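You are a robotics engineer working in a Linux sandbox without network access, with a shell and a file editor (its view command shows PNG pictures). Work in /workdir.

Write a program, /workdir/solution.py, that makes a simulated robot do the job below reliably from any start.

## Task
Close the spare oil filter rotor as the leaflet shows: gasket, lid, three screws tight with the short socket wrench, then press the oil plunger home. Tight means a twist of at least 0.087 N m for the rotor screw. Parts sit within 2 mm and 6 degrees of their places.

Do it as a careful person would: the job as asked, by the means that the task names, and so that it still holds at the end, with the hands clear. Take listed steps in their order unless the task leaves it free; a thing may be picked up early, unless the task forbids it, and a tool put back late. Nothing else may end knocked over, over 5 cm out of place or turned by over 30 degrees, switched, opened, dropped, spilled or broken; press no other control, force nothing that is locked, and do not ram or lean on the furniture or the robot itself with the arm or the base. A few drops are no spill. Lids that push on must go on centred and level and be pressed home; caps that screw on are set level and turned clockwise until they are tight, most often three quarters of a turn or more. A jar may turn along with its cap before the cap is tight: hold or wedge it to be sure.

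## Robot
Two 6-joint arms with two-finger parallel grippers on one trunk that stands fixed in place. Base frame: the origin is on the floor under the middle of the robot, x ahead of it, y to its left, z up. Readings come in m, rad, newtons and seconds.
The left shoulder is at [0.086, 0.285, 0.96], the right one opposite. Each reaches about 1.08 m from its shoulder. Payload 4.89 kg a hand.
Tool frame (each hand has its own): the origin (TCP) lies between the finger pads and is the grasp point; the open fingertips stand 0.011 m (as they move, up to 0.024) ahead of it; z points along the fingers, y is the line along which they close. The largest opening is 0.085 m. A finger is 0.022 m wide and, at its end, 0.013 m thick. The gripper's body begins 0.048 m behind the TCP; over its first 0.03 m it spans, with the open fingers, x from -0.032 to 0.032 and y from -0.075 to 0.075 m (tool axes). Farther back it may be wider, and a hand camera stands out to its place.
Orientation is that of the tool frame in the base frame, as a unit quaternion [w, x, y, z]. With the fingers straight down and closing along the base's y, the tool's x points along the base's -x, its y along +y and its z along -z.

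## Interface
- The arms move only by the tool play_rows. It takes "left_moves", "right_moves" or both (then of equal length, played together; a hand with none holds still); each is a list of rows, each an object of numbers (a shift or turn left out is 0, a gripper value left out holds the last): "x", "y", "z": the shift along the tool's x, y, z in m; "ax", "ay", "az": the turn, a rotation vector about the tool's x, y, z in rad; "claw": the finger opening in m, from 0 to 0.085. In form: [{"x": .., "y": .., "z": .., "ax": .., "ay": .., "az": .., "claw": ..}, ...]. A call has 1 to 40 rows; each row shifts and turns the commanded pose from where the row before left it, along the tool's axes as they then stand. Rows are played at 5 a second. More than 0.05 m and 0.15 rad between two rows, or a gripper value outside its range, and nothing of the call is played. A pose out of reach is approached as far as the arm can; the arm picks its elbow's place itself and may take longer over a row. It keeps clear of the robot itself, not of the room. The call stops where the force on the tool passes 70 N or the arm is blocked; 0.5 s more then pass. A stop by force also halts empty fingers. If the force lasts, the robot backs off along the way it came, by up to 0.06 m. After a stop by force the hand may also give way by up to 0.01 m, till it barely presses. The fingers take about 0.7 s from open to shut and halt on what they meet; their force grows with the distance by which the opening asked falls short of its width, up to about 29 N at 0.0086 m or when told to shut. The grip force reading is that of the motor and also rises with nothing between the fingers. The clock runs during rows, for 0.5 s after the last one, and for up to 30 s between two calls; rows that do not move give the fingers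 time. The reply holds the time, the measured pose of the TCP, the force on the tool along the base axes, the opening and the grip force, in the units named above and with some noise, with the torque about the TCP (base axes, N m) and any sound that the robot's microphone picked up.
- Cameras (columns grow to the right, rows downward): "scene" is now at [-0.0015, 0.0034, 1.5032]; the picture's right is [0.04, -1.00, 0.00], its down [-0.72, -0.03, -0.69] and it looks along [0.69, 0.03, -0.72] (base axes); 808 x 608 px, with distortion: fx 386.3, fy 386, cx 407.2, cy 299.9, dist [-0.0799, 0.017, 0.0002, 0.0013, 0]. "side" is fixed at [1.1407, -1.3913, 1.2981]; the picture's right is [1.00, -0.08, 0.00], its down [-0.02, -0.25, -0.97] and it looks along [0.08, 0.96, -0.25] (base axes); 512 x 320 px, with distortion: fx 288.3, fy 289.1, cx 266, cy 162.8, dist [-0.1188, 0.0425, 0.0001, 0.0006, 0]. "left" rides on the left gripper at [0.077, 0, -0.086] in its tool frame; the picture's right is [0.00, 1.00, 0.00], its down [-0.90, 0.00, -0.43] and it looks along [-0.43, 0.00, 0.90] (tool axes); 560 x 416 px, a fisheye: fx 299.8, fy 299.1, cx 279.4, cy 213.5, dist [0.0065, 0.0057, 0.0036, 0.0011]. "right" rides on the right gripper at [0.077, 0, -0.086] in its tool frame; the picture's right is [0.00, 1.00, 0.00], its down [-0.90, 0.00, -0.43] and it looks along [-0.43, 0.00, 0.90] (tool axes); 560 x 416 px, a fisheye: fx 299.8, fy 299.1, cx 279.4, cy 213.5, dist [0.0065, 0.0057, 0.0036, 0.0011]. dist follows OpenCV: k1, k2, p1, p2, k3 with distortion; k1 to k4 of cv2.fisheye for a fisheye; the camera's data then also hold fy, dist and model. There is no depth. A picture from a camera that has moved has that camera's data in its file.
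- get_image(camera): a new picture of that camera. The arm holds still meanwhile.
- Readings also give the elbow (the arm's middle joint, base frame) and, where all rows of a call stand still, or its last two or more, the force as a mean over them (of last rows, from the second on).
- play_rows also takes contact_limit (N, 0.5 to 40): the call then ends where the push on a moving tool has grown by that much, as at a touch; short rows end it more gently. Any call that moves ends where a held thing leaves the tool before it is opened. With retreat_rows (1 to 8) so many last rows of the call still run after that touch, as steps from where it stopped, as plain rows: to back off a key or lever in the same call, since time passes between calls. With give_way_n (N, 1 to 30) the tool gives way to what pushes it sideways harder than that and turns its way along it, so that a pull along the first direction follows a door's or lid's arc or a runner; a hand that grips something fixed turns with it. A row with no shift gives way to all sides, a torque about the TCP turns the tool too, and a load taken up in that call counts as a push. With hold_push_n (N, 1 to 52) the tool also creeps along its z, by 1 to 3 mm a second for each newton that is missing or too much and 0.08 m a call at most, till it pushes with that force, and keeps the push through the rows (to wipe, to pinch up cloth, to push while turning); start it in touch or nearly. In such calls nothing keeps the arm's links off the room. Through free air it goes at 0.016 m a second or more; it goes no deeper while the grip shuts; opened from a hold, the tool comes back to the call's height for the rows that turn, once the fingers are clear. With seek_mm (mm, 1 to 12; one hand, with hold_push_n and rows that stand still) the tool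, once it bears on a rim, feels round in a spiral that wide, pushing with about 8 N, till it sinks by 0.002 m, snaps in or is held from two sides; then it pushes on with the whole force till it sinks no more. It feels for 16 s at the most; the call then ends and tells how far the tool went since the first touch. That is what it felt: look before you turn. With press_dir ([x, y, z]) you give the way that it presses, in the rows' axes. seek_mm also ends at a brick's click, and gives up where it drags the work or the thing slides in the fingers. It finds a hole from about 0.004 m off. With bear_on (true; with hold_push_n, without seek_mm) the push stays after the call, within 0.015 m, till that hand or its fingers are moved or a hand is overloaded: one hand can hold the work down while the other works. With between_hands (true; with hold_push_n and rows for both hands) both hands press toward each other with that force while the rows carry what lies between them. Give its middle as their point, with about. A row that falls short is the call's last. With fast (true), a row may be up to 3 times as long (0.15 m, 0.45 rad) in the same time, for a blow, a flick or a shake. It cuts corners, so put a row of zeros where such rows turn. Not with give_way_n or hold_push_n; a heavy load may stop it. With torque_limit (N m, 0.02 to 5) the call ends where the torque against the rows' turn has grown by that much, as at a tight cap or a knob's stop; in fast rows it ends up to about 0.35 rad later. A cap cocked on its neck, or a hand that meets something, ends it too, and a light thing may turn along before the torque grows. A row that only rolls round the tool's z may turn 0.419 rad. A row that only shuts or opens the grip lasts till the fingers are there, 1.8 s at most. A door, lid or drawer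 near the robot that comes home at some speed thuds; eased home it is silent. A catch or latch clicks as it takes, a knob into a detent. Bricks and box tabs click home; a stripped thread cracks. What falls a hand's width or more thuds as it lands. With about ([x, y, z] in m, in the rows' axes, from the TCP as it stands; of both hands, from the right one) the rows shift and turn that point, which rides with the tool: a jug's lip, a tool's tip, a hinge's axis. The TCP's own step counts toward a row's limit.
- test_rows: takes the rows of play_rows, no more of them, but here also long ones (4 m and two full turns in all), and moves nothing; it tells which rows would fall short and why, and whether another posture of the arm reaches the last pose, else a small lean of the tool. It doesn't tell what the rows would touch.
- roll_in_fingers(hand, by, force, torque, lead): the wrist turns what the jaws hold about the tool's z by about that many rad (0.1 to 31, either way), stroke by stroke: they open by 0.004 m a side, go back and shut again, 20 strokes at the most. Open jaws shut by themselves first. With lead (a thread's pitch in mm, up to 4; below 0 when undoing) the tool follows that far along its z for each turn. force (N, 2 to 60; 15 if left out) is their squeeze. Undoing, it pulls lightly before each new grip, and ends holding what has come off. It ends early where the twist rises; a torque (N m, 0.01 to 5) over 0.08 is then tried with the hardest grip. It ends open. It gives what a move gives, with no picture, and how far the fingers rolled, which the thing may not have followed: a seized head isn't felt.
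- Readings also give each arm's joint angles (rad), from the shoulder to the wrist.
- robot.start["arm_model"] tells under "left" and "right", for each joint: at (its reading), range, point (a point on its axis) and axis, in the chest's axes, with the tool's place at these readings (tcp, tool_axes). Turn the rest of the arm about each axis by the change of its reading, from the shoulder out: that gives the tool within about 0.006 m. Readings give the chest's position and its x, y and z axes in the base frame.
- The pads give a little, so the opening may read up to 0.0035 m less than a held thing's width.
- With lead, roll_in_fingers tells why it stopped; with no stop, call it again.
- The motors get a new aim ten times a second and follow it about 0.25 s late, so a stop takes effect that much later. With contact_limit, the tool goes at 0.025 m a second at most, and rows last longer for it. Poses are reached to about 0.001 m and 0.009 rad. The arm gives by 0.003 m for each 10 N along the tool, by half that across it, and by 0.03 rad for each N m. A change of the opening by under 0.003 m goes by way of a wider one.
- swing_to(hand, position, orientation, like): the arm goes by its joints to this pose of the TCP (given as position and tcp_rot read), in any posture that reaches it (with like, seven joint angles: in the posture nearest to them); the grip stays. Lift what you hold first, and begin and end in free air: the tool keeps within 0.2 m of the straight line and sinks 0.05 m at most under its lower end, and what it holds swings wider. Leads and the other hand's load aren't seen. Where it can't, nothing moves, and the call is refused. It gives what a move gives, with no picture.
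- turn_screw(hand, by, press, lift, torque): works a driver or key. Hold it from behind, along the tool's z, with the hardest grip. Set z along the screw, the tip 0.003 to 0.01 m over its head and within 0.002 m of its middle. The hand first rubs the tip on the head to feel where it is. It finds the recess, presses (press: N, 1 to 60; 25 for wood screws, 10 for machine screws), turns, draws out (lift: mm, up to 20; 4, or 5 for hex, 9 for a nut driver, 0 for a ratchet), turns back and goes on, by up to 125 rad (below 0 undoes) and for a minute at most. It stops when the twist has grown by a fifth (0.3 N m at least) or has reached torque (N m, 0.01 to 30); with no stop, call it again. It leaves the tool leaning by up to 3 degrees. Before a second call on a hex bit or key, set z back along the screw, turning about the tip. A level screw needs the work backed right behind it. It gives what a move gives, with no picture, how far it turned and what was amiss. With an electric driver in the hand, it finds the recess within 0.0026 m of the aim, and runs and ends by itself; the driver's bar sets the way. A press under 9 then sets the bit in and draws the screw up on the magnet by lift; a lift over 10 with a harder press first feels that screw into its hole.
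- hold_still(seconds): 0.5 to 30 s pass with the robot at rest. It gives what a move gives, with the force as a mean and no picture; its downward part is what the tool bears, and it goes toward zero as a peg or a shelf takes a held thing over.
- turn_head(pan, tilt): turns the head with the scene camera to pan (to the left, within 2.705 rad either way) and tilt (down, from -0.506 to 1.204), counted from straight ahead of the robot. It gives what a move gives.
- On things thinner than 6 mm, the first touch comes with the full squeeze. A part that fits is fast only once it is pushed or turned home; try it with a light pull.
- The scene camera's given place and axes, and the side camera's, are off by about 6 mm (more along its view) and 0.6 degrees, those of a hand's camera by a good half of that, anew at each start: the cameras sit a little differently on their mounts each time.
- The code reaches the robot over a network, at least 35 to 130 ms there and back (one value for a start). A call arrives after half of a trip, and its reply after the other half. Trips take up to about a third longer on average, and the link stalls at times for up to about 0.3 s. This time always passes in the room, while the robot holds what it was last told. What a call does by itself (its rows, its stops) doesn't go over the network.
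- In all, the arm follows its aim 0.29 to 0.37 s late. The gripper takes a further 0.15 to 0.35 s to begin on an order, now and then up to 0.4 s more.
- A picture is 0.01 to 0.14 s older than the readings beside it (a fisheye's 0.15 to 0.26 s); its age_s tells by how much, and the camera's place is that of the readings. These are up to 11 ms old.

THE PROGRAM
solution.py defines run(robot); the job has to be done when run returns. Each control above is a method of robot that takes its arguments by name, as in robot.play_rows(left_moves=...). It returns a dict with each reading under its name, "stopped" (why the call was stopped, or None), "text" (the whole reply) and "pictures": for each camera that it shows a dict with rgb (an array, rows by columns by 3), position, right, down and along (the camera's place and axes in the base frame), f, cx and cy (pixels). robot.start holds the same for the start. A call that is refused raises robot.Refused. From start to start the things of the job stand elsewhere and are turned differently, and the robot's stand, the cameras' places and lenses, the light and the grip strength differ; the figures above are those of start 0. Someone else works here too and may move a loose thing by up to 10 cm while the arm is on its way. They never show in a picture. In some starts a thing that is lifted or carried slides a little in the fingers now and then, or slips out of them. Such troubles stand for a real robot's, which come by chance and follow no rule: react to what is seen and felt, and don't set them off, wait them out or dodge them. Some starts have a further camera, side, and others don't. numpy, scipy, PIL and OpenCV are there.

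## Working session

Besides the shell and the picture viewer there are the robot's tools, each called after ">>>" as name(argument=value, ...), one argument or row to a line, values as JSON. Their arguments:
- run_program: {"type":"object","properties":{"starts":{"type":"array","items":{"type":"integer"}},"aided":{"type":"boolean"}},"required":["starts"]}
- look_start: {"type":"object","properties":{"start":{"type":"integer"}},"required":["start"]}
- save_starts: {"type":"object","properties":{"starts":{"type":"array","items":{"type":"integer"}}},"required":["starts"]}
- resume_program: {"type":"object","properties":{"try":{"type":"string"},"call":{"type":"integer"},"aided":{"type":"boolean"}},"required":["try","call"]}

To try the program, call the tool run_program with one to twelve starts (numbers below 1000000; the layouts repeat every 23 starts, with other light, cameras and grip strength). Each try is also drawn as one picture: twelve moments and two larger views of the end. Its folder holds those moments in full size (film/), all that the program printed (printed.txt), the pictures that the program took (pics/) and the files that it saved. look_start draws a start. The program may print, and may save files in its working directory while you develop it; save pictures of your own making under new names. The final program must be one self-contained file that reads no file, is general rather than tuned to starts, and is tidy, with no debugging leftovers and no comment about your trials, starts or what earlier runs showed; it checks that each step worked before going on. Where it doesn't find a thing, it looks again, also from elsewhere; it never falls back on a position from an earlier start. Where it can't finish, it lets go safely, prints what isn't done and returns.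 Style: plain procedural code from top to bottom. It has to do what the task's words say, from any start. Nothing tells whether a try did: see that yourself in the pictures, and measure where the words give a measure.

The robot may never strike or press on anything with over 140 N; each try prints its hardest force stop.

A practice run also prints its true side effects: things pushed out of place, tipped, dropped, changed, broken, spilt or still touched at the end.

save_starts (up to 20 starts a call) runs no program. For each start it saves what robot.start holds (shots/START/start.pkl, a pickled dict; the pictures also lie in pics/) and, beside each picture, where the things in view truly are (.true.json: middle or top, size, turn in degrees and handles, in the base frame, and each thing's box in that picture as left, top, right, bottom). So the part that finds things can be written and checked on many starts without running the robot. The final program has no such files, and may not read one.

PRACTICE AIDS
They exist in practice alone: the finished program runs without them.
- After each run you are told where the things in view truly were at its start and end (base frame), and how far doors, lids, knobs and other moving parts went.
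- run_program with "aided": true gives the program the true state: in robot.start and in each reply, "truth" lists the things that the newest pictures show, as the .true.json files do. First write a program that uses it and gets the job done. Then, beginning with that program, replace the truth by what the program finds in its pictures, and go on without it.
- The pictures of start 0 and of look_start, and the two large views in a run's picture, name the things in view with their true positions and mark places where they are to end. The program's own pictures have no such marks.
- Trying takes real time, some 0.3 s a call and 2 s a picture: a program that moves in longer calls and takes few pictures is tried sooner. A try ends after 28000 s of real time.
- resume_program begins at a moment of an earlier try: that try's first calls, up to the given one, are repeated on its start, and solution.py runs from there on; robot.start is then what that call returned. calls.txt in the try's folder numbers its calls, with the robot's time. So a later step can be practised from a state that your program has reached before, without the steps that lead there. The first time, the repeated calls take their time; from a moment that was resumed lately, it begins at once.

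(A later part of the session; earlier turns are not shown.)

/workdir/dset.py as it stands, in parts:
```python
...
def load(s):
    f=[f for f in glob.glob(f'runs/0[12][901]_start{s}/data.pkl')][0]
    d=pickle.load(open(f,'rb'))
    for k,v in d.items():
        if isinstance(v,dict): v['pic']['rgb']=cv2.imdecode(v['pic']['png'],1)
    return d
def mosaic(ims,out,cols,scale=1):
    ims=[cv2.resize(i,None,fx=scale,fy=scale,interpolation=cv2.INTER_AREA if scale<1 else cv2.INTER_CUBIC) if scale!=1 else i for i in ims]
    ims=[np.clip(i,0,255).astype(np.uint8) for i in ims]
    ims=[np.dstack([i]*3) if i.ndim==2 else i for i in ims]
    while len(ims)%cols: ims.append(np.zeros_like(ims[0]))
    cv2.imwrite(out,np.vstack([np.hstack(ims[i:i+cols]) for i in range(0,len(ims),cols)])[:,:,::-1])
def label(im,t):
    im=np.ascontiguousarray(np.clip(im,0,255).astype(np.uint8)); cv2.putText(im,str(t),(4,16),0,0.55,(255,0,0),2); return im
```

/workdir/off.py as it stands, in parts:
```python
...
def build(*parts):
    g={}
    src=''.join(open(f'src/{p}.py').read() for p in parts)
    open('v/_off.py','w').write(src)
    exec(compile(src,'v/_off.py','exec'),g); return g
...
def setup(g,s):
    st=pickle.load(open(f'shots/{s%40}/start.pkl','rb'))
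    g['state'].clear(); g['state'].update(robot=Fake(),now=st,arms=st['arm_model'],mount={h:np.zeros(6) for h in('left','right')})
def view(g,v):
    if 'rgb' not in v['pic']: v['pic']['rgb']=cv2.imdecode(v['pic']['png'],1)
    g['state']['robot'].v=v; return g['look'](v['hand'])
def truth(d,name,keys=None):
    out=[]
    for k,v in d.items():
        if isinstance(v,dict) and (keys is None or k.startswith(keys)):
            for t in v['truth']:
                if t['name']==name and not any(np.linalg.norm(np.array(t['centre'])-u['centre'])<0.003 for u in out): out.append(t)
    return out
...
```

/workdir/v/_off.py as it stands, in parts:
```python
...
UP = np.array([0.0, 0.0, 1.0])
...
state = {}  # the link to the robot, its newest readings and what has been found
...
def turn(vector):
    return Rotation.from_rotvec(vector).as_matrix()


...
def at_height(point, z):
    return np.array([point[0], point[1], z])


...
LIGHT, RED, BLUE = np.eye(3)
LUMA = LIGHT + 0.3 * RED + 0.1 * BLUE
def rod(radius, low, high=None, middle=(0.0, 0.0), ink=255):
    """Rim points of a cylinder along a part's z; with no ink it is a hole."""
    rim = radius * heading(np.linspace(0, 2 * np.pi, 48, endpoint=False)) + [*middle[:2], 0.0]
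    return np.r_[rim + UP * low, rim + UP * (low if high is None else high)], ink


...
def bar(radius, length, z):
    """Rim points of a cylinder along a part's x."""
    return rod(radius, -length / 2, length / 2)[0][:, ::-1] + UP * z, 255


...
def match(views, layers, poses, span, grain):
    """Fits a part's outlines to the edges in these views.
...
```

```bash
cd /workdir; cat src/x_common.py; cat src/x_collect.py; cat src/x_hand.py; cat off.py; cat dset.py; cat t11.py; cat t12.py
```

```text
import pickle
def P(*a): print(*[np.round(x,4).tolist() if isinstance(x,(np.ndarray,float)) else x for x in a])
def snap(h,name):
    r=order('get_image',camera=h); pic=dict(r['pictures'][h]); pic['png']=cv2.imencode('.png',pic.pop('rgb'))[1]
    state['log'][name]=dict(pic=pic,hand=h,pose=pose(h),opening=opening(h),truth=r.get('truth'),poses={k:pose(k) for k in HANDS})
    pickle.dump(state['log'],open('data.pkl','wb'))
    return r.get('truth')
def near(T,name,p):
    return min([t for t in T if t['name']==name],key=lambda t:gap(t['centre'],p))
def play(h,rows,**k):
    r=order('play_rows',**{h+'_moves':rows},**k)
    return r
def brief(h,tag=''):
    r=state['now']; extra=[l for l in r['text'].split('\n') if not l.startswith(('left','right','chest','head','clock'))]
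    print(tag,'t',r['clock'],r[h+'_position'],'F',r[h+'_wrist_force'],'T',r[h+'_wrist_torque'],'w',r[h+'_gripper_width'],extra)
def trim(h,p,R,tol=0.0005,n=8):
    move(h,p,R)
    for i in range(n):
        p0,R0=pose(h); e=p-p0
        if np.abs(e).max()<tol: break
        play(h,rows_through([(p0,R0),(p0+0.7*e,R)]))
    P('trim',i,(pose(h)[0]-p)*1e3)
import pickle
def snap(h,name):
    r=order('get_image',camera=h); pic=dict(r['pictures'][h]); pic['png']=cv2.imencode('.png',pic.pop('rgb'))[1]
    state['log'][name]=dict(pic=pic,hand=h,pose=pose(h),opening=opening(h),truth=r.get('truth'))
    for t in r['truth']:
        state['seen']=[u for u in state['seen'] if not(u['name']==t['name'] and (t['name']!='rotor screw' or gap(u['centre'],t['centre'])<0.005))]+[t]
def tr(name): return [np.array(t['centre']) for t in state['seen'] if t['name']==name]
def pull(h,p,R):
    base=np.array(state['arms'][h]['point'][0])
    for i in range(30):
        if joints_for(h,p,R) is not None: return p
        p=p+0.005*unit(at_height(base-p,0))
def park(h): return np.array([0.62,0.42*SIDE[h],1.0]),DOWN
def run(robot):
    state.update(robot=robot,now=dict(robot.start),arms=robot.start['arm_model'],log={},seen=[])
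    z=0.935
    k=0
    for (lx,ly,lw),(rx,ry,rw) in [((0.70,0.10,0),(0.70,-0.36,0)),((0.70,0.32,0),(0.70,-0.13,0)),((0.83,0.30,1.57),(0.83,-0.10,-1.57)),((0.83,0.10,1.57),(0.83,-0.30,-1.57))]:
        move_both({'left':(np.array([lx,ly,z]),attitude(lw)),'right':(np.array([rx,ry,z]),attitude(rw))},claw=0.0)
        for h in HANDS: snap(h,f'sur{k}'); k+=1
    c=at_height(tr('rotor gasket')[0]+[0.06,-0.16,0],0.792)
    state['log']['rotor']=c
    for h,o in (('left','right'),('right','left')):
        move_both({o:park(o),h:(at_height(c+[-0.04,0.04*SIDE[h],0],0.935),DOWN)})
        base=np.array(state['arms'][h]['point'][0]); b=bearing(c-base)
        for i,(yaw,pitch,roll,off) in enumerate([(0,0.5,0,(0.03,0,0.10)),(1.2,0,0,(0.035,0,0.05)),(0.0,0,0.35*SIDE[h],(0.04,0,0.06)),(-1.2,0,0,(0.035,0,0.05)),(0,-0.15,0,(0.05,0.02,0.08))]):
            R=attitude(yaw+b/2,pitch,roll); p=pull(h,c-R@off,R)
            move(h,p,R); snap(h,f'{h}{i}')
        move(h,at_height(pose(h)[0]+[-0.02,0,0],0.935),DOWN)
    w=tr('short socket wrench')[0]
    for i,(yaw,d,z) in enumerate([(0,-0.03,0.93),(-1.57,0,0.93),(-1.57,0,0.895)]):
        move('right',at_height(w+[d,0,0],z),attitude(yaw),claw=0.03); snap('right',f'wr{i}')
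    move('right',at_height(w,0.93),DOWN)
    for name,claw in (('oil plunger',0.03),('rotor screw',0.022),('rotor lid',0.04),('rotor gasket',0.085)):
        for i,t in enumerate(tr(name)):
            h='left' if t[1]>0.0 else 'right'; o='left' if h=='right' else 'right'
            z=0.90 if gap(t,w)<0.13 else 0.84 if gap(t,c)<0.08 else 0.805
            p=at_height(t,z)
            if joints_for(h,at_height(t,0.92),DOWN) is None: continue
            move_both({o:park(o),h:(at_height(t,0.92),DOWN)},claw=claw)
            move(h,p,DOWN); snap(h,f'{name.split()[1]}{i}'); move(h,at_height(t,0.92),DOWN)
    pickle.dump(state['log'],open('data.pkl','wb'))
def run(robot):
    state.update(robot=robot,now=dict(robot.start),arms=robot.start['arm_model'],log={})
    A,B='right','left'; s=SIDE[A]
    move(A,np.array([0.70,-0.30,0.935]),DOWN,claw=0.022)
    T=snap(A,'a'); S=[t for t in T if t['name']=='rotor screw']; P(S)
    t=min(S,key=lambda t:t['centre'][1]); c=np.array(t['centre'])
    move(A,at_height(c,0.92),DOWN); move(A,at_height(c,0.805),DOWN); order('hold_still',seconds=4)
    t=near(snap(A,'b'),'rotor screw',c); P(t); c=np.array(t['centre'])
    move(A,at_height(c,0.83),DOWN); t=near(snap(A,'c'),'rotor screw',c); P(t)
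    for sign in (1,-1):
        h=np.array([0,-s,1])*0.5**0.5; zA=np.array([0,-s,-1])*0.5**0.5
        RA=np.stack([sign*h,np.cross(zA,sign*h),zA],1); RB=attitude(0,0,s*np.pi/4)
        M=np.array([0.62,0,1.0])
        pA=M-0.023*zA-0.011*h; pB=M+(0.024+0.005)*h
        P(RB[:,2],joints_for(A,pA,RA),joints_for(B,pB,RB))
        move_both({A:(at_height(pose(A)[0],0.95),pose(A)[1])})
        move_both({A:(pA,RA),B:(pB+0.05*h,RB)},claw=0.02)
        play(A,[{'claw':0.0}])
        for d in (0.02,0.01,0.0):
            move(B,pB+d*h,RB); brief(B,d); P((pose(B)[0]-pB-d*h)*1e3,(pose(A)[0]-pA)*1e3)
        play(B,[{'claw':0.0}]); brief(B,'shut')
        snap(A,f'A{sign}'); snap(B,f'B{sign}'); order('get_image',camera='scene')
        move(B,pB+0.15*h,RB)
import sys,pickle,time,warnings,numpy as np,cv2,glob
import dset
from dset import mosaic,label
from scipy.spatial.transform import Rotation
def build(*parts):
    g={}
    src=''.join(open(f'src/{p}.py').read() for p in parts)
    open('v/_off.py','w').write(src)
    exec(compile(src,'v/_off.py','exec'),g); return g
class Fake:
    def get_image(self,camera):
        v=self.v; p,R=v['pose']; q=Rotation.from_matrix(R).as_quat(); h=v['hand']
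        return {'pictures':{h:v['pic']},h+'_position':p,h+'_tcp_rot':[q[3],*q[:3]],h+'_gripper_width':v['opening']}
def setup(g,s):
    st=pickle.load(open(f'shots/{s%40}/start.pkl','rb'))
    g['state'].clear(); g['state'].update(robot=Fake(),now=st,arms=st['arm_model'],mount={h:np.zeros(6) for h in('left','right')})
def view(g,v):
    if 'rgb' not in v['pic']: v['pic']['rgb']=cv2.imdecode(v['pic']['png'],1)
    g['state']['robot'].v=v; return g['look'](v['hand'])
def truth(d,name,keys=None):
    out=[]
    for k,v in d.items():
        if isinstance(v,dict) and (keys is None or k.startswith(keys)):
            for t in v['truth']:
                if t['name']==name and not any(np.linalg.norm(np.array(t['centre'])-u['centre'])<0.003 for u in out): out.append(t)
    return out
def crop(g,v,c,half=20,k=7,outl=(),gain=110):
    uv=g['project'](v,np.array(c)); M=np.array([[-k,0,k*(half+uv[0])],[0,-k,k*(half+uv[1])]])
    im=cv2.warpAffine(np.nan_to_num(v['colour']),M,(2*half*k,2*half*k),flags=cv2.INTER_CUBIC)
    im=np.clip(np.clip(im,0,9)**0.8*gain*1.3,0,255).astype(np.uint8)
    for layers,o,A,col in outl:
        for _,shape in layers:
            for pts,ink in shape:
                q=g['project'](v,o+pts@A.T)@M[:,:2].T+M[:,2]
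                cv2.polylines(im,[cv2.convexHull(np.rint(q*16).astype(np.int32))],True,col,1,cv2.LINE_AA,4)
    return im
import pickle,glob,cv2,numpy as np
def load(s):
    f=[f for f in glob.glob(f'runs/0[12][901]_start{s}/data.pkl')][0]
    d=pickle.load(open(f,'rb'))
    for k,v in d.items():
        if isinstance(v,dict): v['pic']['rgb']=cv2.imdecode(v['pic']['png'],1)
    return d
def mosaic(ims,out,cols,scale=1):
    ims=[cv2.resize(i,None,fx=scale,fy=scale,interpolation=cv2.INTER_AREA if scale<1 else cv2.INTER_CUBIC) if scale!=1 else i for i in ims]
    ims=[np.clip(i,0,255).astype(np.uint8) for i in ims]
    ims=[np.dstack([i]*3) if i.ndim==2 else i for i in ims]
    while len(ims)%cols: ims.append(np.zeros_like(ims[0]))
    cv2.imwrite(out,np.vstack([np.hstack(ims[i:i+cols]) for i in range(0,len(ims),cols)])[:,:,::-1])
def label(im,t):
    im=np.ascontiguousarray(np.clip(im,0,255).astype(np.uint8)); cv2.putText(im,str(t),(4,16),0,0.55,(255,0,0),2); return im
from off import *
np.set_printoptions(precision=2,suppress=True,linewidth=200)
g=build('a_core','b_cam','c_match','d_find'); globals().update({k:v for k,v in g.items() if not k.startswith('__')})
M=pickle.load(open('v/mounts.pkl','rb')); ims=[]; H={}
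for s in range(int(sys.argv[1]),23,2):
    d=dset.load(s); setup(g,s); t=time.time()
    state['mount'],o,A=M[s]; state['rotor']=(o,A); off=o-d['rotor']
    S=[view(g,d[f'sur{i}']) for i in range(8)]
    V=[view(g,d[f'{h}{i}']) for h in HANDS for i in range(5)]
    leaf=leaflet_heights(S); fx=fixture_heights(S+V[::5])
    fx[gap(BENCH,np.array(truth(d,'rotor lid','sur')[0]['centre']))<0.042]=TABLE; fx[gap(BENCH,o)<0.06]=TABLE
    state['heights']=hh=np.maximum.reduce([leaf,fx,rotor_heights(S)]); H[s]=hh
    out=[s]
    for kind,name in (('screw','rotor screw'),):
        ok=hh<TABLE+0.01
        for n in('rotor lid','rotor gasket'): ok&=gap(BENCH,np.array(truth(d,n,'sur')[0]['centre']))>0.039
        C=candidates(kind,S+V,ok,30); out.append(kind); R=[]
        T=np.array([tt['centre'] for tt in truth(d,name,'sur')])+off
        for i,c in enumerate(C):
            vs=best_views(S+V,at_height(c,0.755),4)
            if len(vs)<2: continue
            f,_,sc=match(vs,LOOKS[kind],[resting(kind,c,l,0,0.0) for l in levels_at(c,0.005)],0.004,0.0004)
            R.append((sc,i,np.nanmedian([tints(colours(v,f+0.009*UP+0.01*heading(np.arange(12)*np.pi/6)[None]))[0] for v in vs]),gap(T,f).min()*1e3,f))
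        R.sort(key=lambda r:-r[0])
        out+=[f'{r[0]:.2f}#{r[1]}L{r[2]:.1f}/{r[3]:.1f}'+(str(r[4]) if r[3]>4 else '') for r in R[:len(T)+1]]
    print(*out,round(time.time()-t))
pickle.dump(H,open(f'v/heights{sys.argv[1]}.pkl','wb'))
from off import *
np.set_printoptions(precision=2,suppress=True,linewidth=200)
g=build('a_core','b_cam','c_match','d_find'); globals().update({k:v for k,v in g.items() if not k.startswith('__')})
M=pickle.load(open('v/mounts.pkl','rb')); H=pickle.load(open('v/heights.pkl','rb')); ims=[]
for s in range(23):
    d=dset.load(s); setup(g,s); t=time.time()
    state['mount'],o,A=M[s]; state['rotor']=(o,A); off=o-d['rotor']; state['heights']=H[s]
    c=at_height(truth(d,'short socket wrench')[0]['centre'],0.744)+off
    W=[view(g,d[f'wr{i}']) for i in range(3)]
    V=[view(g,v) for k,v in d.items() if k.startswith(('sur','left','right'))]
    out=[s]
    vs=best_views(V,c+0.121*UP,4)
    f,a,sc=match(vs,LOOKS['wrench'],spun(c+[0.01,0.005,0],np.eye(3),np.pi/2,0.1),0.022,0.001)
    out+=[len(vs),(f-c)[:2]*1e3,round(np.degrees(bearing(a[:,0]))),round(sc,2),'|']
    for vs in (W[:1],W[1:2],W[2:],W):
        f,a,sc=match(vs,LOOKS['wrench'],spun(c,turn(UP*np.pi/2),0.03,0.01),0.003,0.0002)
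        out+=[(f-c)[:2]*1e3,round(np.degrees(bearing(a[:,0])),1),round(sc,2)]
    print(*out,round(time.time()-t,1))
    if s in (0,3,9,11): ims+=[crop(g,v,c+0.09*UP,110,2,[(LOOKS['wrench'][:1],f,a,(255,0,0))],70) for v in W]
mosaic(ims,'v/a.png',3)
```

View /workdir/v/a.png

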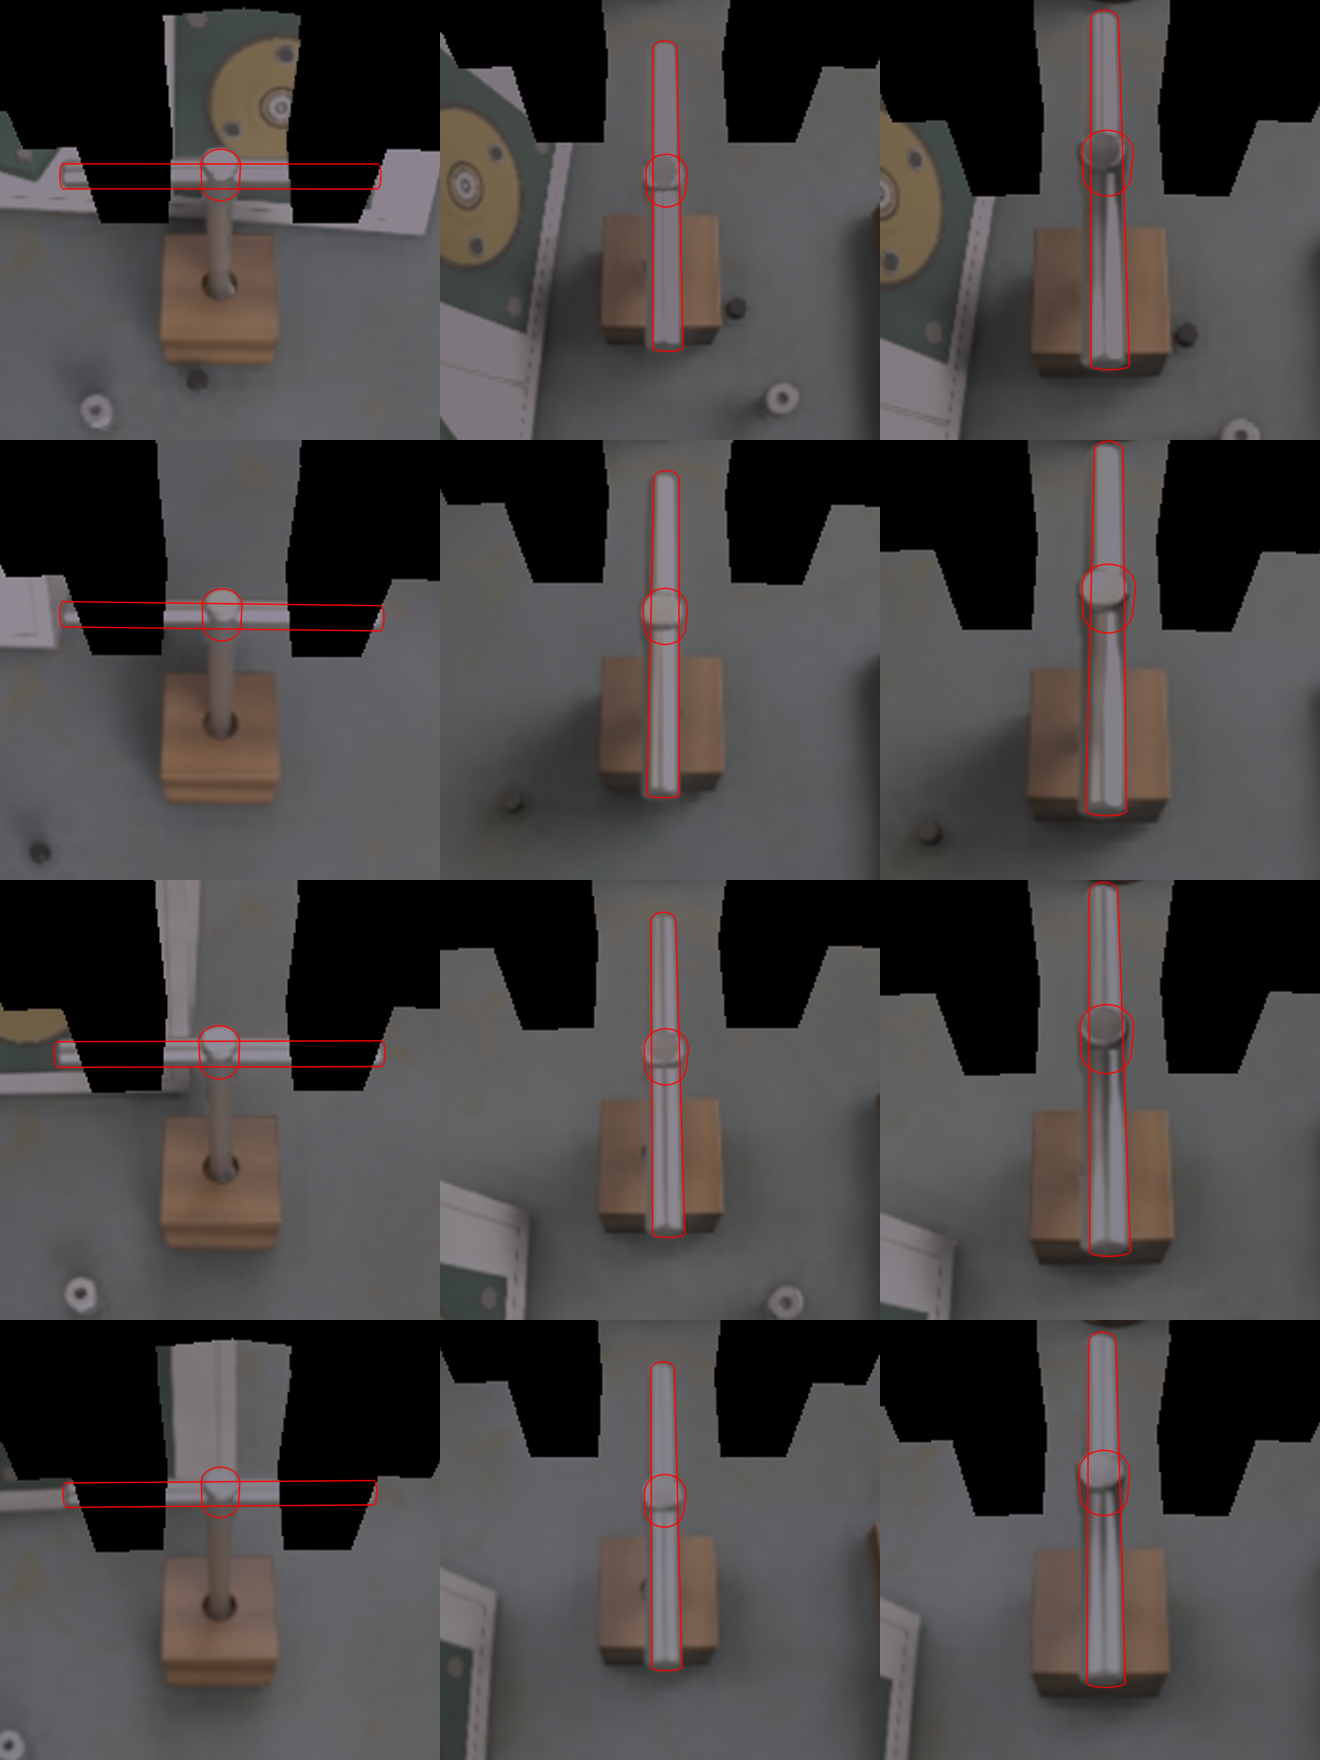

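```bash
cd /workdir; ls runs | tr '\n' ' '; ls runs/010_start0 runs/012_start0 runs/018_start0 | head -80; cat shots/0/pics/*right*.true.json | head -120
```

```text
003_start0 004_start0 005_start0 006_start0 007_start0 008_start0 009_start0 010_start0 011_start0 012_start0 013_start0 014_start0 015_start0 016_start0 017_start0 018_start0 019_start1 019_start3 019_start6 019_start7 020_start0 020_start10 020_start11 020_start12 020_start13 020_start14 020_start15 020_start2 020_start4 020_start5 020_start8 020_start9 021_start16 021_start17 021_start18 021_start19 021_start20 021_start21 021_start22 022_start8 runs/010_start0:
calls.txt
film
film.png
pics
printed.txt
solution.py
w1.pkl
w2.pkl
w3.pkl
w4.pkl

runs/012_start0:
calls.txt
film
film.png
pics
printed.txt
solution.py
w5.pkl
w6.pkl
w6l.pkl
w7l.pkl
w8.pkl
w8l.pkl

runs/018_start0:
calls.txt
film
film.png
p0.pkl
p1.pkl
p2.pkl
p3.pkl
p4.pkl
p5.pkl
p6.pkl
p7.pkl
p8.pkl
pics
printed.txt
solution.py
{"time_s": 0.0, "things": [{"name": "rotor gasket", "centre": [0.675, 0.23, 0.753], "size": [0.074, 0.073, 0.002], "yaw": -65.0, "tilt": 0, "foot_top_z": [0.752, 0.753], "box": [452, 194, 485, 233]}, {"name": "rotor lid", "centre": [0.83, 0.254, 0.752], "size": [0.074, 0.073, 0.024], "yaw": -74.0, "tilt": 0, "foot_top_z": [0.74, 0.764], "box": [440, 264, 472, 295]}, {"name": "rotor screw", "centre": [0.613, 0.144, 0.748], "size": [0.01, 0.01, 0.016], "yaw": -158.0, "tilt": 0, "foot_top_z": [0.74, 0.756]}, {"name": "rotor screw", "centre": [0.764, -0.12, 0.748], "size": [0.01, 0.01, 0.016], "yaw": 34.0, "tilt": 0, "foot_top_z": [0.74, 0.756]}, {"name": "rotor screw", "centre": [0.627, 0.026, 0.748], "size": [0.01, 0.01, 0.016], "yaw": 7.0, "tilt": 0, "foot_top_z": [0.74, 0.756]}, {"name": "oil plunger", "centre": [0.747, -0.076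, 0.751], "size": [0.015, 0.015, 0.022], "yaw": -95.0, "tilt": 0, "foot_top_z": [0.74, 0.762], "box": [298, 247, 307, 260]}, {"name": "short socket wrench", "centre": [0.8, -0.13, 0.807], "size": [0.014, 0.1, 0.126], "yaw": 0.0, "tilt": 0, "foot_top_z": [0.744, 0.87], "box": [235, 284, 304, 328]}]}
```

```bash
cd /workdir; cat > t13.py <<'EOF'
from off import *
np.set_printoptions(precision=2,suppress=True,linewidth=200)
g=build('a_core','b_cam','c_match','d_find'); globals().update({k:v for k,v in g.items() if not k.startswith('__')})
M=pickle.load(open('v/mounts.pkl','rb')); H=pickle.load(open('v/heights.pkl','rb')); D=[]
for s in range(0,23,2):
    d=dset.load(s); setup(g,s)
    state['mount'],o,A=M[s]; off=o-d['rotor']
    c=at_height(truth(d,'short socket wrench')[0]['centre'],0.744)+off
    D.append((state['mount'],c,[view(g,d[f'wr{i}']) for i in range(3)]))
def test(tag,layers,sel):
    R=[]
    for m,c,W in D:
        state['mount']=m
        f,a,sc=match([W[i] for i in sel],layers,[(c,turn(UP*np.pi/2))],0.003,0.0003); R.append([*((f-c)[:2]*1e3),sc])
    R=np.array(R); print(tag,sel,R.mean(0),R.std(0),R[:,2].min().round(2))
for r in (0.004,0.0045,0.0048,0.005,0.0053):
    test(('bar',r),[(None,[bar(r,0.1,0.12)]),(LUMA,[bar(r,0.1,0.12)])],[0,1,2])
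for r in (0.0052,0.0056,0.006,0.0064):
    for z in (0.126,0.1252):
        test(('hub',r,z),[(None,[rod(r,z)])],[0,1,2])
for r in (0.0036,0.004,0.0045,0.005):
    test(('shaft',r),[(None,[rod(r,0.05,0.11)])],[0])
for z in (0.044,0.045,0.046,0.048,0.05):
    test(('hole',z),[(-RED,[rod(0.0075,z)])],[0])
EOF
python3 t13.py
```

```text
('bar', 0.004) [0, 1, 2] [-0.42 -0.45  0.3 ] [0.71 0.17 0.03] 0.25
('bar', 0.0045) [0, 1, 2] [ 0.07 -0.48  0.28] [1.13 0.46 0.03] 0.25
('bar', 0.0048) [0, 1, 2] [ 0.21 -0.58  0.26] [1.34 0.58 0.02] 0.24
('bar', 0.005) [0, 1, 2] [ 0.1  -0.97  0.25] [1.79 0.61 0.01] 0.23
('bar', 0.0053) [0, 1, 2] [-0.07 -1.18  0.24] [2.2  0.64 0.01] 0.22
('hub', 0.0052, 0.126) [0, 1, 2] [-0.4   0.23  0.45] [0.27 0.34 0.04] 0.35
('hub', 0.0052, 0.1252) [0, 1, 2] [-0.34 -0.13  0.46] [0.31 0.33 0.04] 0.37
('hub', 0.0056, 0.126) [0, 1, 2] [-0.68  0.33  0.39] [0.32 0.34 0.04] 0.31
('hub', 0.0056, 0.1252) [0, 1, 2] [-0.55  0.04  0.41] [0.27 0.35 0.04] 0.35
('hub', 0.006, 0.126) [0, 1, 2] [-0.71  0.19  0.3 ] [0.34 0.46 0.04] 0.22
('hub', 0.006, 0.1252) [0, 1, 2] [-0.48 -0.05  0.32] [0.34 0.46 0.04] 0.26
('hub', 0.0064, 0.126) [0, 1, 2] [-0.29 -0.7   0.21] [0.87 0.77 0.04] 0.13
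('hub', 0.0064, 0.1252) [0, 1, 2] [-0.26 -0.73  0.22] [0.45 0.96 0.03] 0.15
('shaft', 0.0036) [0] [-2.57 -0.4   0.36] [0.77 0.51 0.08] 0.25
('shaft', 0.004) [0] [-2.44 -0.29  0.35] [0.71 0.51 0.08] 0.23
('shaft', 0.0045) [0] [-1.55 -0.39  0.3 ] [1.81 0.74 0.08] 0.18
('shaft', 0.005) [0] [-1.5  -0.98  0.23] [2.11 1.31 0.06] 0.14
('hole', 0.044) [0] [-3.09 -2.28  0.24] [0.24 1.36 0.04] 0.17
('hole', 0.045) [0] [-3.24 -2.29  0.23] [0.1  1.35 0.04] 0.17
('hole', 0.046) [0] [-3.29 -2.33  0.22] [0.03 1.35 0.04] 0.16
('hole', 0.048) [0] [-3.23 -2.48  0.18] [0.24 1.37 0.03] 0.13
('hole', 0.05) [0] [-2.71 -2.92  0.15] [1.27 0.48 0.03] 0.1
```

```bash
cd /workdir; python3 - <<'EOF'
import pickle,numpy as np
np.set_printoptions(precision=3,suppress=True,linewidth=200)
st=pickle.load(open('shots/0/start.pkl','rb'))
m=st['arm_model']['right']
for k in m: print(k,np.array(m[k]).tolist())
print(st.keys())
EOF
ls runs/008_start0; cat runs/015_start0/printed.txt | head -60; cat runs/018_start0/solution.py | tail -50
```

```text
at [0.32114, 0.16511, 0.0, 1.52908, 1.69541, 1.56992, 0.32166]
range [[-2.96706, 2.96706], [-1.65806, 1.95477], [0.0, 0.0], [0.03491, 2.86234], [-1.15192, 4.76475], [-2.96706, 2.96706], [-3.05433, 3.05433]]
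point [[0.06, -0.42, 0.0], [0.0164, -0.2891, 0.0], [0.0164, -0.2891, 0.0], [0.1241, -0.3913, 0.4192], [0.4932, -0.2685, 0.3709], [0.4531, -0.148, 0.3709], [0.5481, -0.1163, 0.2711]]
axis [[0.0, 0.0, 1.0], [-0.3157, 0.9489, 0.0], [0.0, 0.0, 0.0], [-0.3157, 0.9489, 0.0], [0.3157, -0.9489, 0.0], [-0.9489, -0.3157, -0.0012], [0.0008, 0.0013, -1.0]]
slides [False, False, False, False, False, False, False]
tcp [0.5482, -0.1161, 0.129]
tool_axes [[-1.0, 0.0005, -0.0008], [0.0005, 1.0, 0.0013], [0.0008, 0.0013, -1.0]]
dict_keys(['stopped', 'text', 'clock', 'left_position', 'left_tcp_rot', 'left_wrist_force', 'left_wrist_torque', 'left_gripper_width', 'left_grasp_force', 'left_joint angles', 'left_elbow', 'right_position', 'right_tcp_rot', 'right_wrist_force', 'right_wrist_torque', 'right_gripper_width', 'right_grasp_force', 'right_joint angles', 'right_elbow', 'chest position', 'chest axes', 'head pan, tilt', 'pictures', 'arm_model'])
calls.txt
film
film.png
g0.pkl
g1.pkl
g2.pkl
g4.pkl
l0.pkl
l1.pkl
l2.pkl
l3.pkl
l4.pkl
l5.pkl
pics
printed.txt
s0.pkl
s1.pkl
s2.pkl
s3.pkl
s4.pkl
solution.py
back t 173.3 [0.7169, 0.0464, 0.9267] [-0.002, 0.966, -0.257, 0.0] F [0.6, -0.1, -1.2] T [-0.02, 0.01, -0.03] w 0.0116 28.9 []
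move right [0.721  0.0458 0.9267] err mm [-0.3 -0.2  0.7] rot [0.0015 0.0058 0.0083] None [-0.3, -0.4, -0.8] t 174.2 []
   trim 0 [-0.3 -0.2  0.7]
   truth [(' screw', [0.721, 0.094, 0.8], 179.0, 0), (' screw', [0.721, 0.046, 0.8], -94.0, 0), ('wrench', [0.721, 0.045, 0.875], -114.0, 1)]
seat t 175.9 [0.721, 0.0458, 0.9233] [0.0, 0.967, -0.253, -0.003] F [-1.0, -1.2, 8.1] T [-0.07, 0.11, -0.03] w 0.0116 28.4 []
turn t 181.8 [0.7211, 0.0457, 0.9225] [0.001, 0.965, 0.263, -0.002] F [-0.5, -0.3, 5.0] T [-0.03, 0.13, 0.01] w 0.0116 29.3 []
   truth [('or lid', [0.735, 0.07, 0.8], -90.0, 0), (' screw', [0.721, 0.094, 0.8], 179.0, 0), (' screw', [0.721, 0.046, 0.799], -34.0, 0), ('wrench', [0.722, 0.046, 0.87], -54.0, 1)]
back t 186.0 [0.7208, 0.0448, 0.9272] [0.002, 0.967, -0.255, 0.0] F [0.3, 0.4, -1.0] T [0.01, 0.03, -0.02] w 0.0116 28.6 []
move right [0.721  0.0458 0.9272] err mm [-0.4  0.2  0.4] rot [0.0063 0.0004 0.    ] None [0.2, 0.1, -0.2] t 187.0 []
   trim 0 [-0.4  0.2  0.4]
   truth [(' screw', [0.721, 0.094, 0.8], 179.0, 0), (' screw', [0.721, 0.046, 0.799], -34.0, 0), ('wrench', [0.721, 0.046, 0.875], -115.0, 1)]
seat t 188.6 [0.7206, 0.0459, 0.9224] [-0.002, 0.967, -0.255, -0.001] F [-0.7, -0.7, 7.4] T [-0.07, 0.1, 0.02] w 0.0116 28.5 []
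turn t 194.6 [0.7212, 0.0455, 0.9217] [-0.001, 0.965, 0.262, 0.0] F [-0.6, -0.8, 3.1] T [-0.09, 0.04, 0.04] w 0.0116 28.7 []
   truth [('or lid', [0.735, 0.07, 0.8], -90.0, 0), (' screw', [0.721, 0.094, 0.8], 179.0, 0), (' screw', [0.721, 0.046, 0.798], 31.0, 0), ('wrench', [0.722, 0.046, 0.869], -55.0, 1)]
back t 198.6 [0.7202, 0.0469, 0.9262] [-0.001, 0.966, -0.257, 0.001] F [1.0, -0.4, -1.6] T [0.0, 0.01, -0.01] w 0.0116 28.7 []
move right [0.721  0.0458 0.9262] err mm [0.3 0.1 0.8] rot [0.0015 0.0058 0.0063] None [-1.0, 0.4, -0.8] t 199.5 []
   trim 0 [0.3 0.1 0.8]
   truth [(' screw', [0.721, 0.094, 0.8], 179.0, 0), (' screw', [0.721, 0.046, 0.798], 31.0, 0), ('wrench', [0.721, 0.046, 0.875], -114.0, 0)]
seat t 201.2 [0.7215, 0.0463, 0.9218] [0.0, 0.967, -0.254, -0.003] F [-0.2, -0.4, 6.6] T [-0.03, 0.17, 0.04] w 0.0116 28.4 []
turn t 207.1 [0.7218, 0.0459, 0.9211] [-0.001, 0.965, 0.263, -0.005] F [-0.8, 0.2, 5.9] T [-0.05, 0.14, 0.06] w 0.0116 29.0 []
   truth [('or lid', [0.735, 0.071, 0.8], -90.0, 0), (' screw', [0.721, 0.094, 0.8], 179.0, 0), (' screw', [0.721, 0.046, 0.798], 94.0, 0), ('wrench', [0.722, 0.046, 0.868], -54.0, 0)]
back t 211.1 [0.7219, 0.0458, 0.9261] [-0.001, 0.966, -0.257, -0.002] F [1.2, -0.4, 0.2] T [-0.02, -0.02, 0.0] w 0.0116 29.1 []
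move right [0.721  0.0458 0.9261] err mm [ 0.  -0.2  0.5] rot [-0.0034  0.003   0.    ] None [0.6, -0.5, -0.5] t 212.1 []
   trim 0 [ 0.  -0.2  0.5]
   truth [(' screw', [0.721, 0.094, 0.8], 179.0, 0), (' screw', [0.721, 0.046, 0.798], 94.0, 0), ('wrench', [0.721, 0.045, 0.874], -115.0, 1)]
seat t 213.7 [0.7207, 0.0458, 0.9212] [0.002, 0.968, -0.253, 0.0] F [0.0, -1.5, 7.8] T [0.01, 0.12, 0.0] w 0.0116 28.9 []
turn t 220.0 [0.7209, 0.0459, 0.9204] [0.001, 0.965, 0.262, 0.0] F [0.7, -0.5, 4.8] T [-0.03, -0.08, 0.01] w 0.0116 28.3 []
   truth [('or lid', [0.735, 0.071, 0.8], -90.0, 0), (' screw', [0.721, 0.094, 0.8], 179.0, 0), (' screw', [0.721, 0.046, 0.797], 155.0, 0), ('wrench', [0.721, 0.046, 0.868], -54.0, 1)]
back t 224.1 [0.721, 0.0456, 0.926] [0.001, 0.967, -0.256, 0.002] F [0.7, -0.2, -1.5] T [0.0, 0.0, 0.01] w 0.0116 29.0 []
move right [0.721  0.0458 0.926 ] err mm [-0.5  0.1 -1. ] rot [-0.0023  0.0068  0.    ] None [-0.1, -0.2, -0.6] t 225.1 []
   trim 1 [-0.1 -0.3 -0.4]
   truth [(' screw', [0.721, 0.094, 0.8], 179.0, 0), (' screw', [0.721, 0.046, 0.797], 155.0, 0), ('wrench', [0.721, 0.046, 0.873], -115.0, 1)]
seat t 227.7 [0.7209, 0.0456, 0.9203] [-0.004, 0.967, -0.256, 0.0] F [-1.0, -0.4, 7.6] T [-0.08, 0.11, -0.04] w 0.0116 28.7 []
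turn t 233.7 [0.721, 0.0458, 0.9197] [0.002, 0.965, 0.261, 0.002] F [-1.1, -2.2, 6.6] T [-0.12, 0.14, 0.01] w 0.0116 29.0 []
   truth [('or lid', [0.735, 0.071, 0.8], -90.0, 0), (' screw', [0.721, 0.094, 0.8], 179.0, 0), (' screw', [0.721, 0.046, 0.796], -141.0, 0), ('wrench', [0.722, 0.046, 0.867], -55.0, 0)]
back t 237.6 [0.7211, 0.0465, 0.9246] [-0.003, 0.967, -0.256, 0.001] F [-0.6, -0.7, -0.9] T [-0.03, -0.01, 0.03] w 0.0119 28.8 []
move right [0.721  0.0458 0.9246] err mm [ 0.  -0.4 -0.7] rot [ 0.0019 -0.0005 -0.0024] None [-0.5, 0.2, -1.5] t 238.6 []
   trim 0 [ 0.  -0.4 -0.7]
   truth [(' screw', [0.721, 0.094, 0.8], 179.0, 0), (' screw', [0.721, 0.046, 0.796], -141.0, 0), ('wrench', [0.721, 0.046, 0.868], -115.0, 0)]
seat t 240.3 [0.7215, 0.0464, 0.9235] [0.0, 0.966, -0.257, 0.0] F [0.1, 1.1, 3.9] T [0.08, 0.03, 0.04] w 0.0119 28.8 []
turn t 246.5 [0.7207, 0.0455, 0.9181] [0.0, 0.959, 0.282, 0.001] F [-0.1, -0.1, -1.5] T [0.04, -0.03, -0.03] w 0.0119 28.9 ['stopped in row 26 (right hand): the torque grew by the amount asked; the commanded pose is now the measured one']
   truth [('or lid', [0.735, 0.07, 0.8], -90.0, 0), (' screw', [0.721, 0.094, 0.8], 179.0, 0), ('wrench', [0.721, 0.046, 0.862], -52.0, 0)]
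[0.0, 0.03, -0.05]
[-0.02, 0.01, -0.01]
[-0.02, 0.02, -0.01]
[-0.01, 0.01, -0.02]
[-0.04, 0.03, 0.03]
        r=call('play_rows',**{h+'_moves':rows_to(p0,R0,p0+0.8*(p-p0),R)}); assert not r['stopped']
    print('   fine',i,np.round((pose(h)[0]-p)*1e3,1))
def up(h,d):
    n=int(np.ceil(d/0.02)); r=play(h,[{'z':-d/n}]*n+[{}],'up'); assert not r['stopped']
def trim(h,p,R,tol=0.00055,n=8,ztol=0.001):
    for i in range(n):
        p0,R0=pose(h); e=p-p0
        if np.abs(e[:2]).max()<tol and abs(e[2])<ztol: break
        e=np.where(np.abs(e)>[tol,tol,ztol],0.7*e,0)
        r=call('play_rows',**{h+'_moves':rows_to(p0,R0,p0+e,R)}); assert not r['stopped']
    print('   trim',i,np.round((pose(h)[0]-p)*1e3,1))
def fine(h,p,R,**k):
    p=np.array(p); r=move(h,p,R); assert not r['stopped']; trim(h,p,R,**k)
def approach(h,name,z,R,claw,near=None):
    for i in range(4):
        t=thing(name,near); near=t['centre']; move(h,t['centre'][:2]+[z+0.06],R,claw=claw); move(h,t['centre'][:2]+[z+0.018],R)
        t2=thing(name,near)
        if np.linalg.norm(np.array(t2['centre'])-near)<0.002:
            fine(h,t['centre'][:2]+[z],R); t2=thing(name,near)
            if np.linalg.norm(np.array(t2['centre'])-near)<0.002: return t2
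        up(h,0.05)
def tr(name,h='right'):
    r=call('get_image',camera=h); print('   truth',[(t['name'][-6:],t['centre'],t['yaw'],t['tilt'],t['foot_top_z']) for t in r['truth'] if any(n in t['name'] for n in name)])
def run(robot):
    S['robot']=robot; S['last']=robot.start
    h='right'
    c=np.array([0.735,0.070,0.792])
    R=Ry(-0.3)@DOWN
    top=np.array([0.747,-0.076,0.762])
    g=top+[0,0,-0.009]-R[:,2]*0.024
    move(h,g-R[:,2]*0.12,R,claw=0.03); rest(h); snap(h,'p0'); tr(['plunger'])
    move(h,g-R[:,2]*0.02,R); rest(h); snap(h,'p1'); tr(['plunger'])
    fine(h,g,R); snap(h,'p2'); tr(['plunger'])
    play(h,[{'claw':0.0}],'grip'); snap(h,'p3'); tr(['plunger'])
    off=pose(h)[0]-top
    r=move(h,g+[0,0,0.1],R,step=0.02); snap(h,'p4'); tr(['plunger'])
    t=np.array([0.735,0.0705,0.812+0.022+0.004])
    move(h,t+off+[0,0,0.02],R); fine(h,t+off,R); snap(h,'p5'); tr(['plunger'])
    d=R.T@[0,0,-1]
    for i in range(16):
        r=play(h,[dict(zip('xyz',d*0.0013)),{},{}],'down'); 
        if i%3==2: tr(['plunger'])
        if r['right_wrist_force'][2]>25: break
    snap(h,'p6'); tr(['plunger','lid'])
    play(h,[{'claw':0.03}],'open'); tr(['plunger','lid'])
    move(h,pose(h)[0]+[0,0,0.03],R); move(h,c+[0,0,0.075],DOWN,claw=0.0); snap(h,'p7'); tr(['plunger','lid'])
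    play(h,[{'z':0.002}]*15,'down',contact_limit=3)
    for f in (10,20,35):
        play(h,[{}]*8,'press',hold_push_n=f); tr(['plunger','lid'])
    up(h,0.04); snap(h,'p8'); tr(['plunger','lid'])
```

```bash
cd /workdir; python3 - <<'EOF'
import pickle,numpy as np,cv2
from dset import mosaic,label
ims=[]
for n in ['008_start0/g2','008_start0/l2','008_start0/l3','008_start0/s1','008_start0/s2','008_start0/s3','018_start0/p4','018_start0/p5','012_start0/w7l']:
    d=pickle.load(open(f'runs/{n}.pkl','rb'))
    pics=d['pictures'] if 'pictures' in d else d[0]['pictures']
    im=list(pics.values())[0]['rgb']
    ims.append(label(im[60:360,110:450].copy(),n[-3:]))
mosaic(ims,'v/a.png',3,1.3)
EOF
```

```text
Traceback (most recent call last):
  File "<stdin>", line 6, in <module>
KeyError: 0
```

View /workdir/v/a.png

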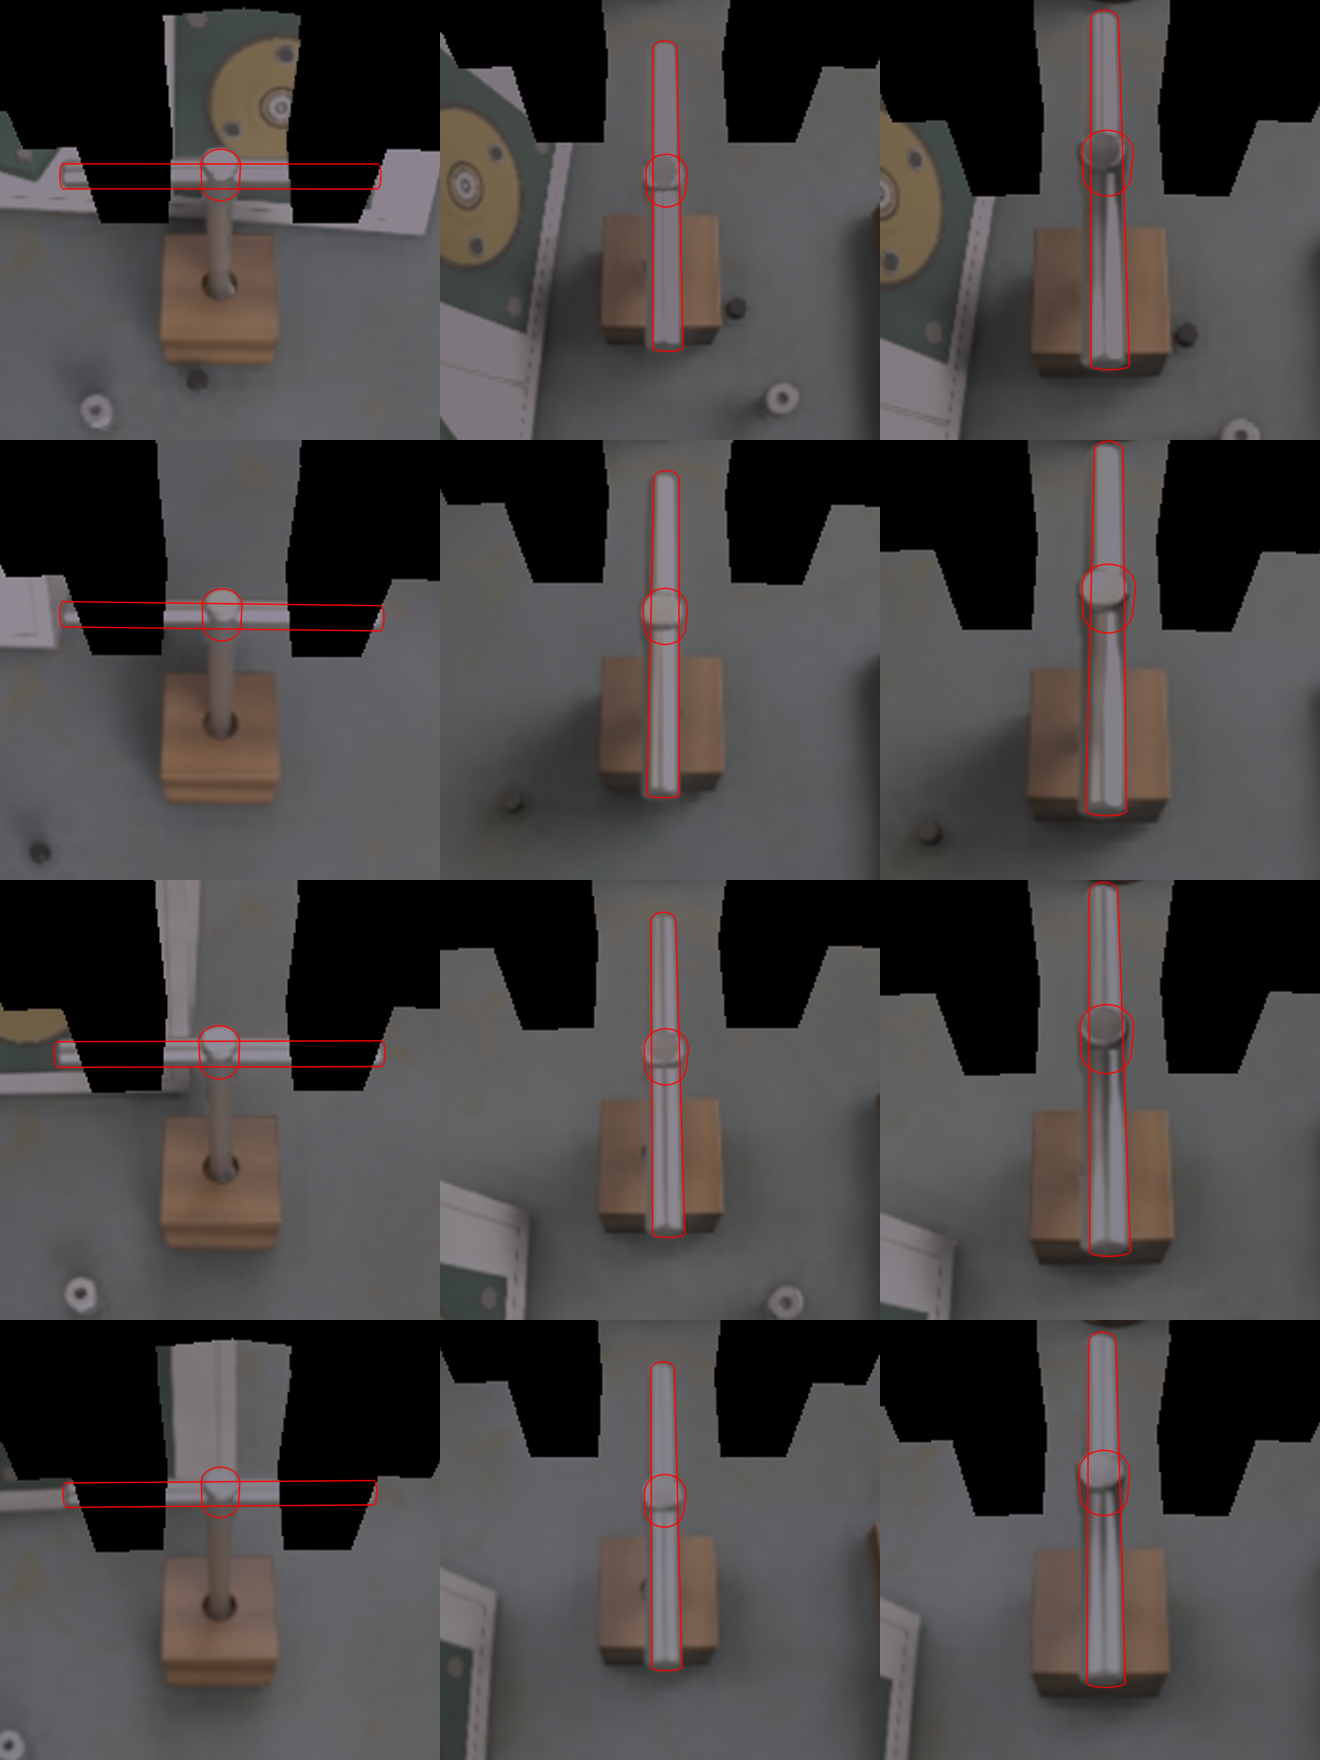

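```bash
cd /workdir; python3 - <<'EOF'
import pickle,numpy as np,cv2
from dset import mosaic,label
ims=[]
for n in ['008_start0/g2','008_start0/l2','008_start0/l3','008_start0/s1','008_start0/s2','008_start0/s3','018_start0/p4','018_start0/p5','012_start0/w7l']:
    d=pickle.load(open(f'runs/{n}.pkl','rb'))
    im=[v for v in [d]+list(d.values()) if isinstance(v,dict) and 'rgb' in v][0]['rgb']
    ims.append(label(im[90:330,130:430].copy(),n[-3:]))
mosaic(ims,'v/b.png',3,1.2); print('ok')
EOF
```

```text
ok
```

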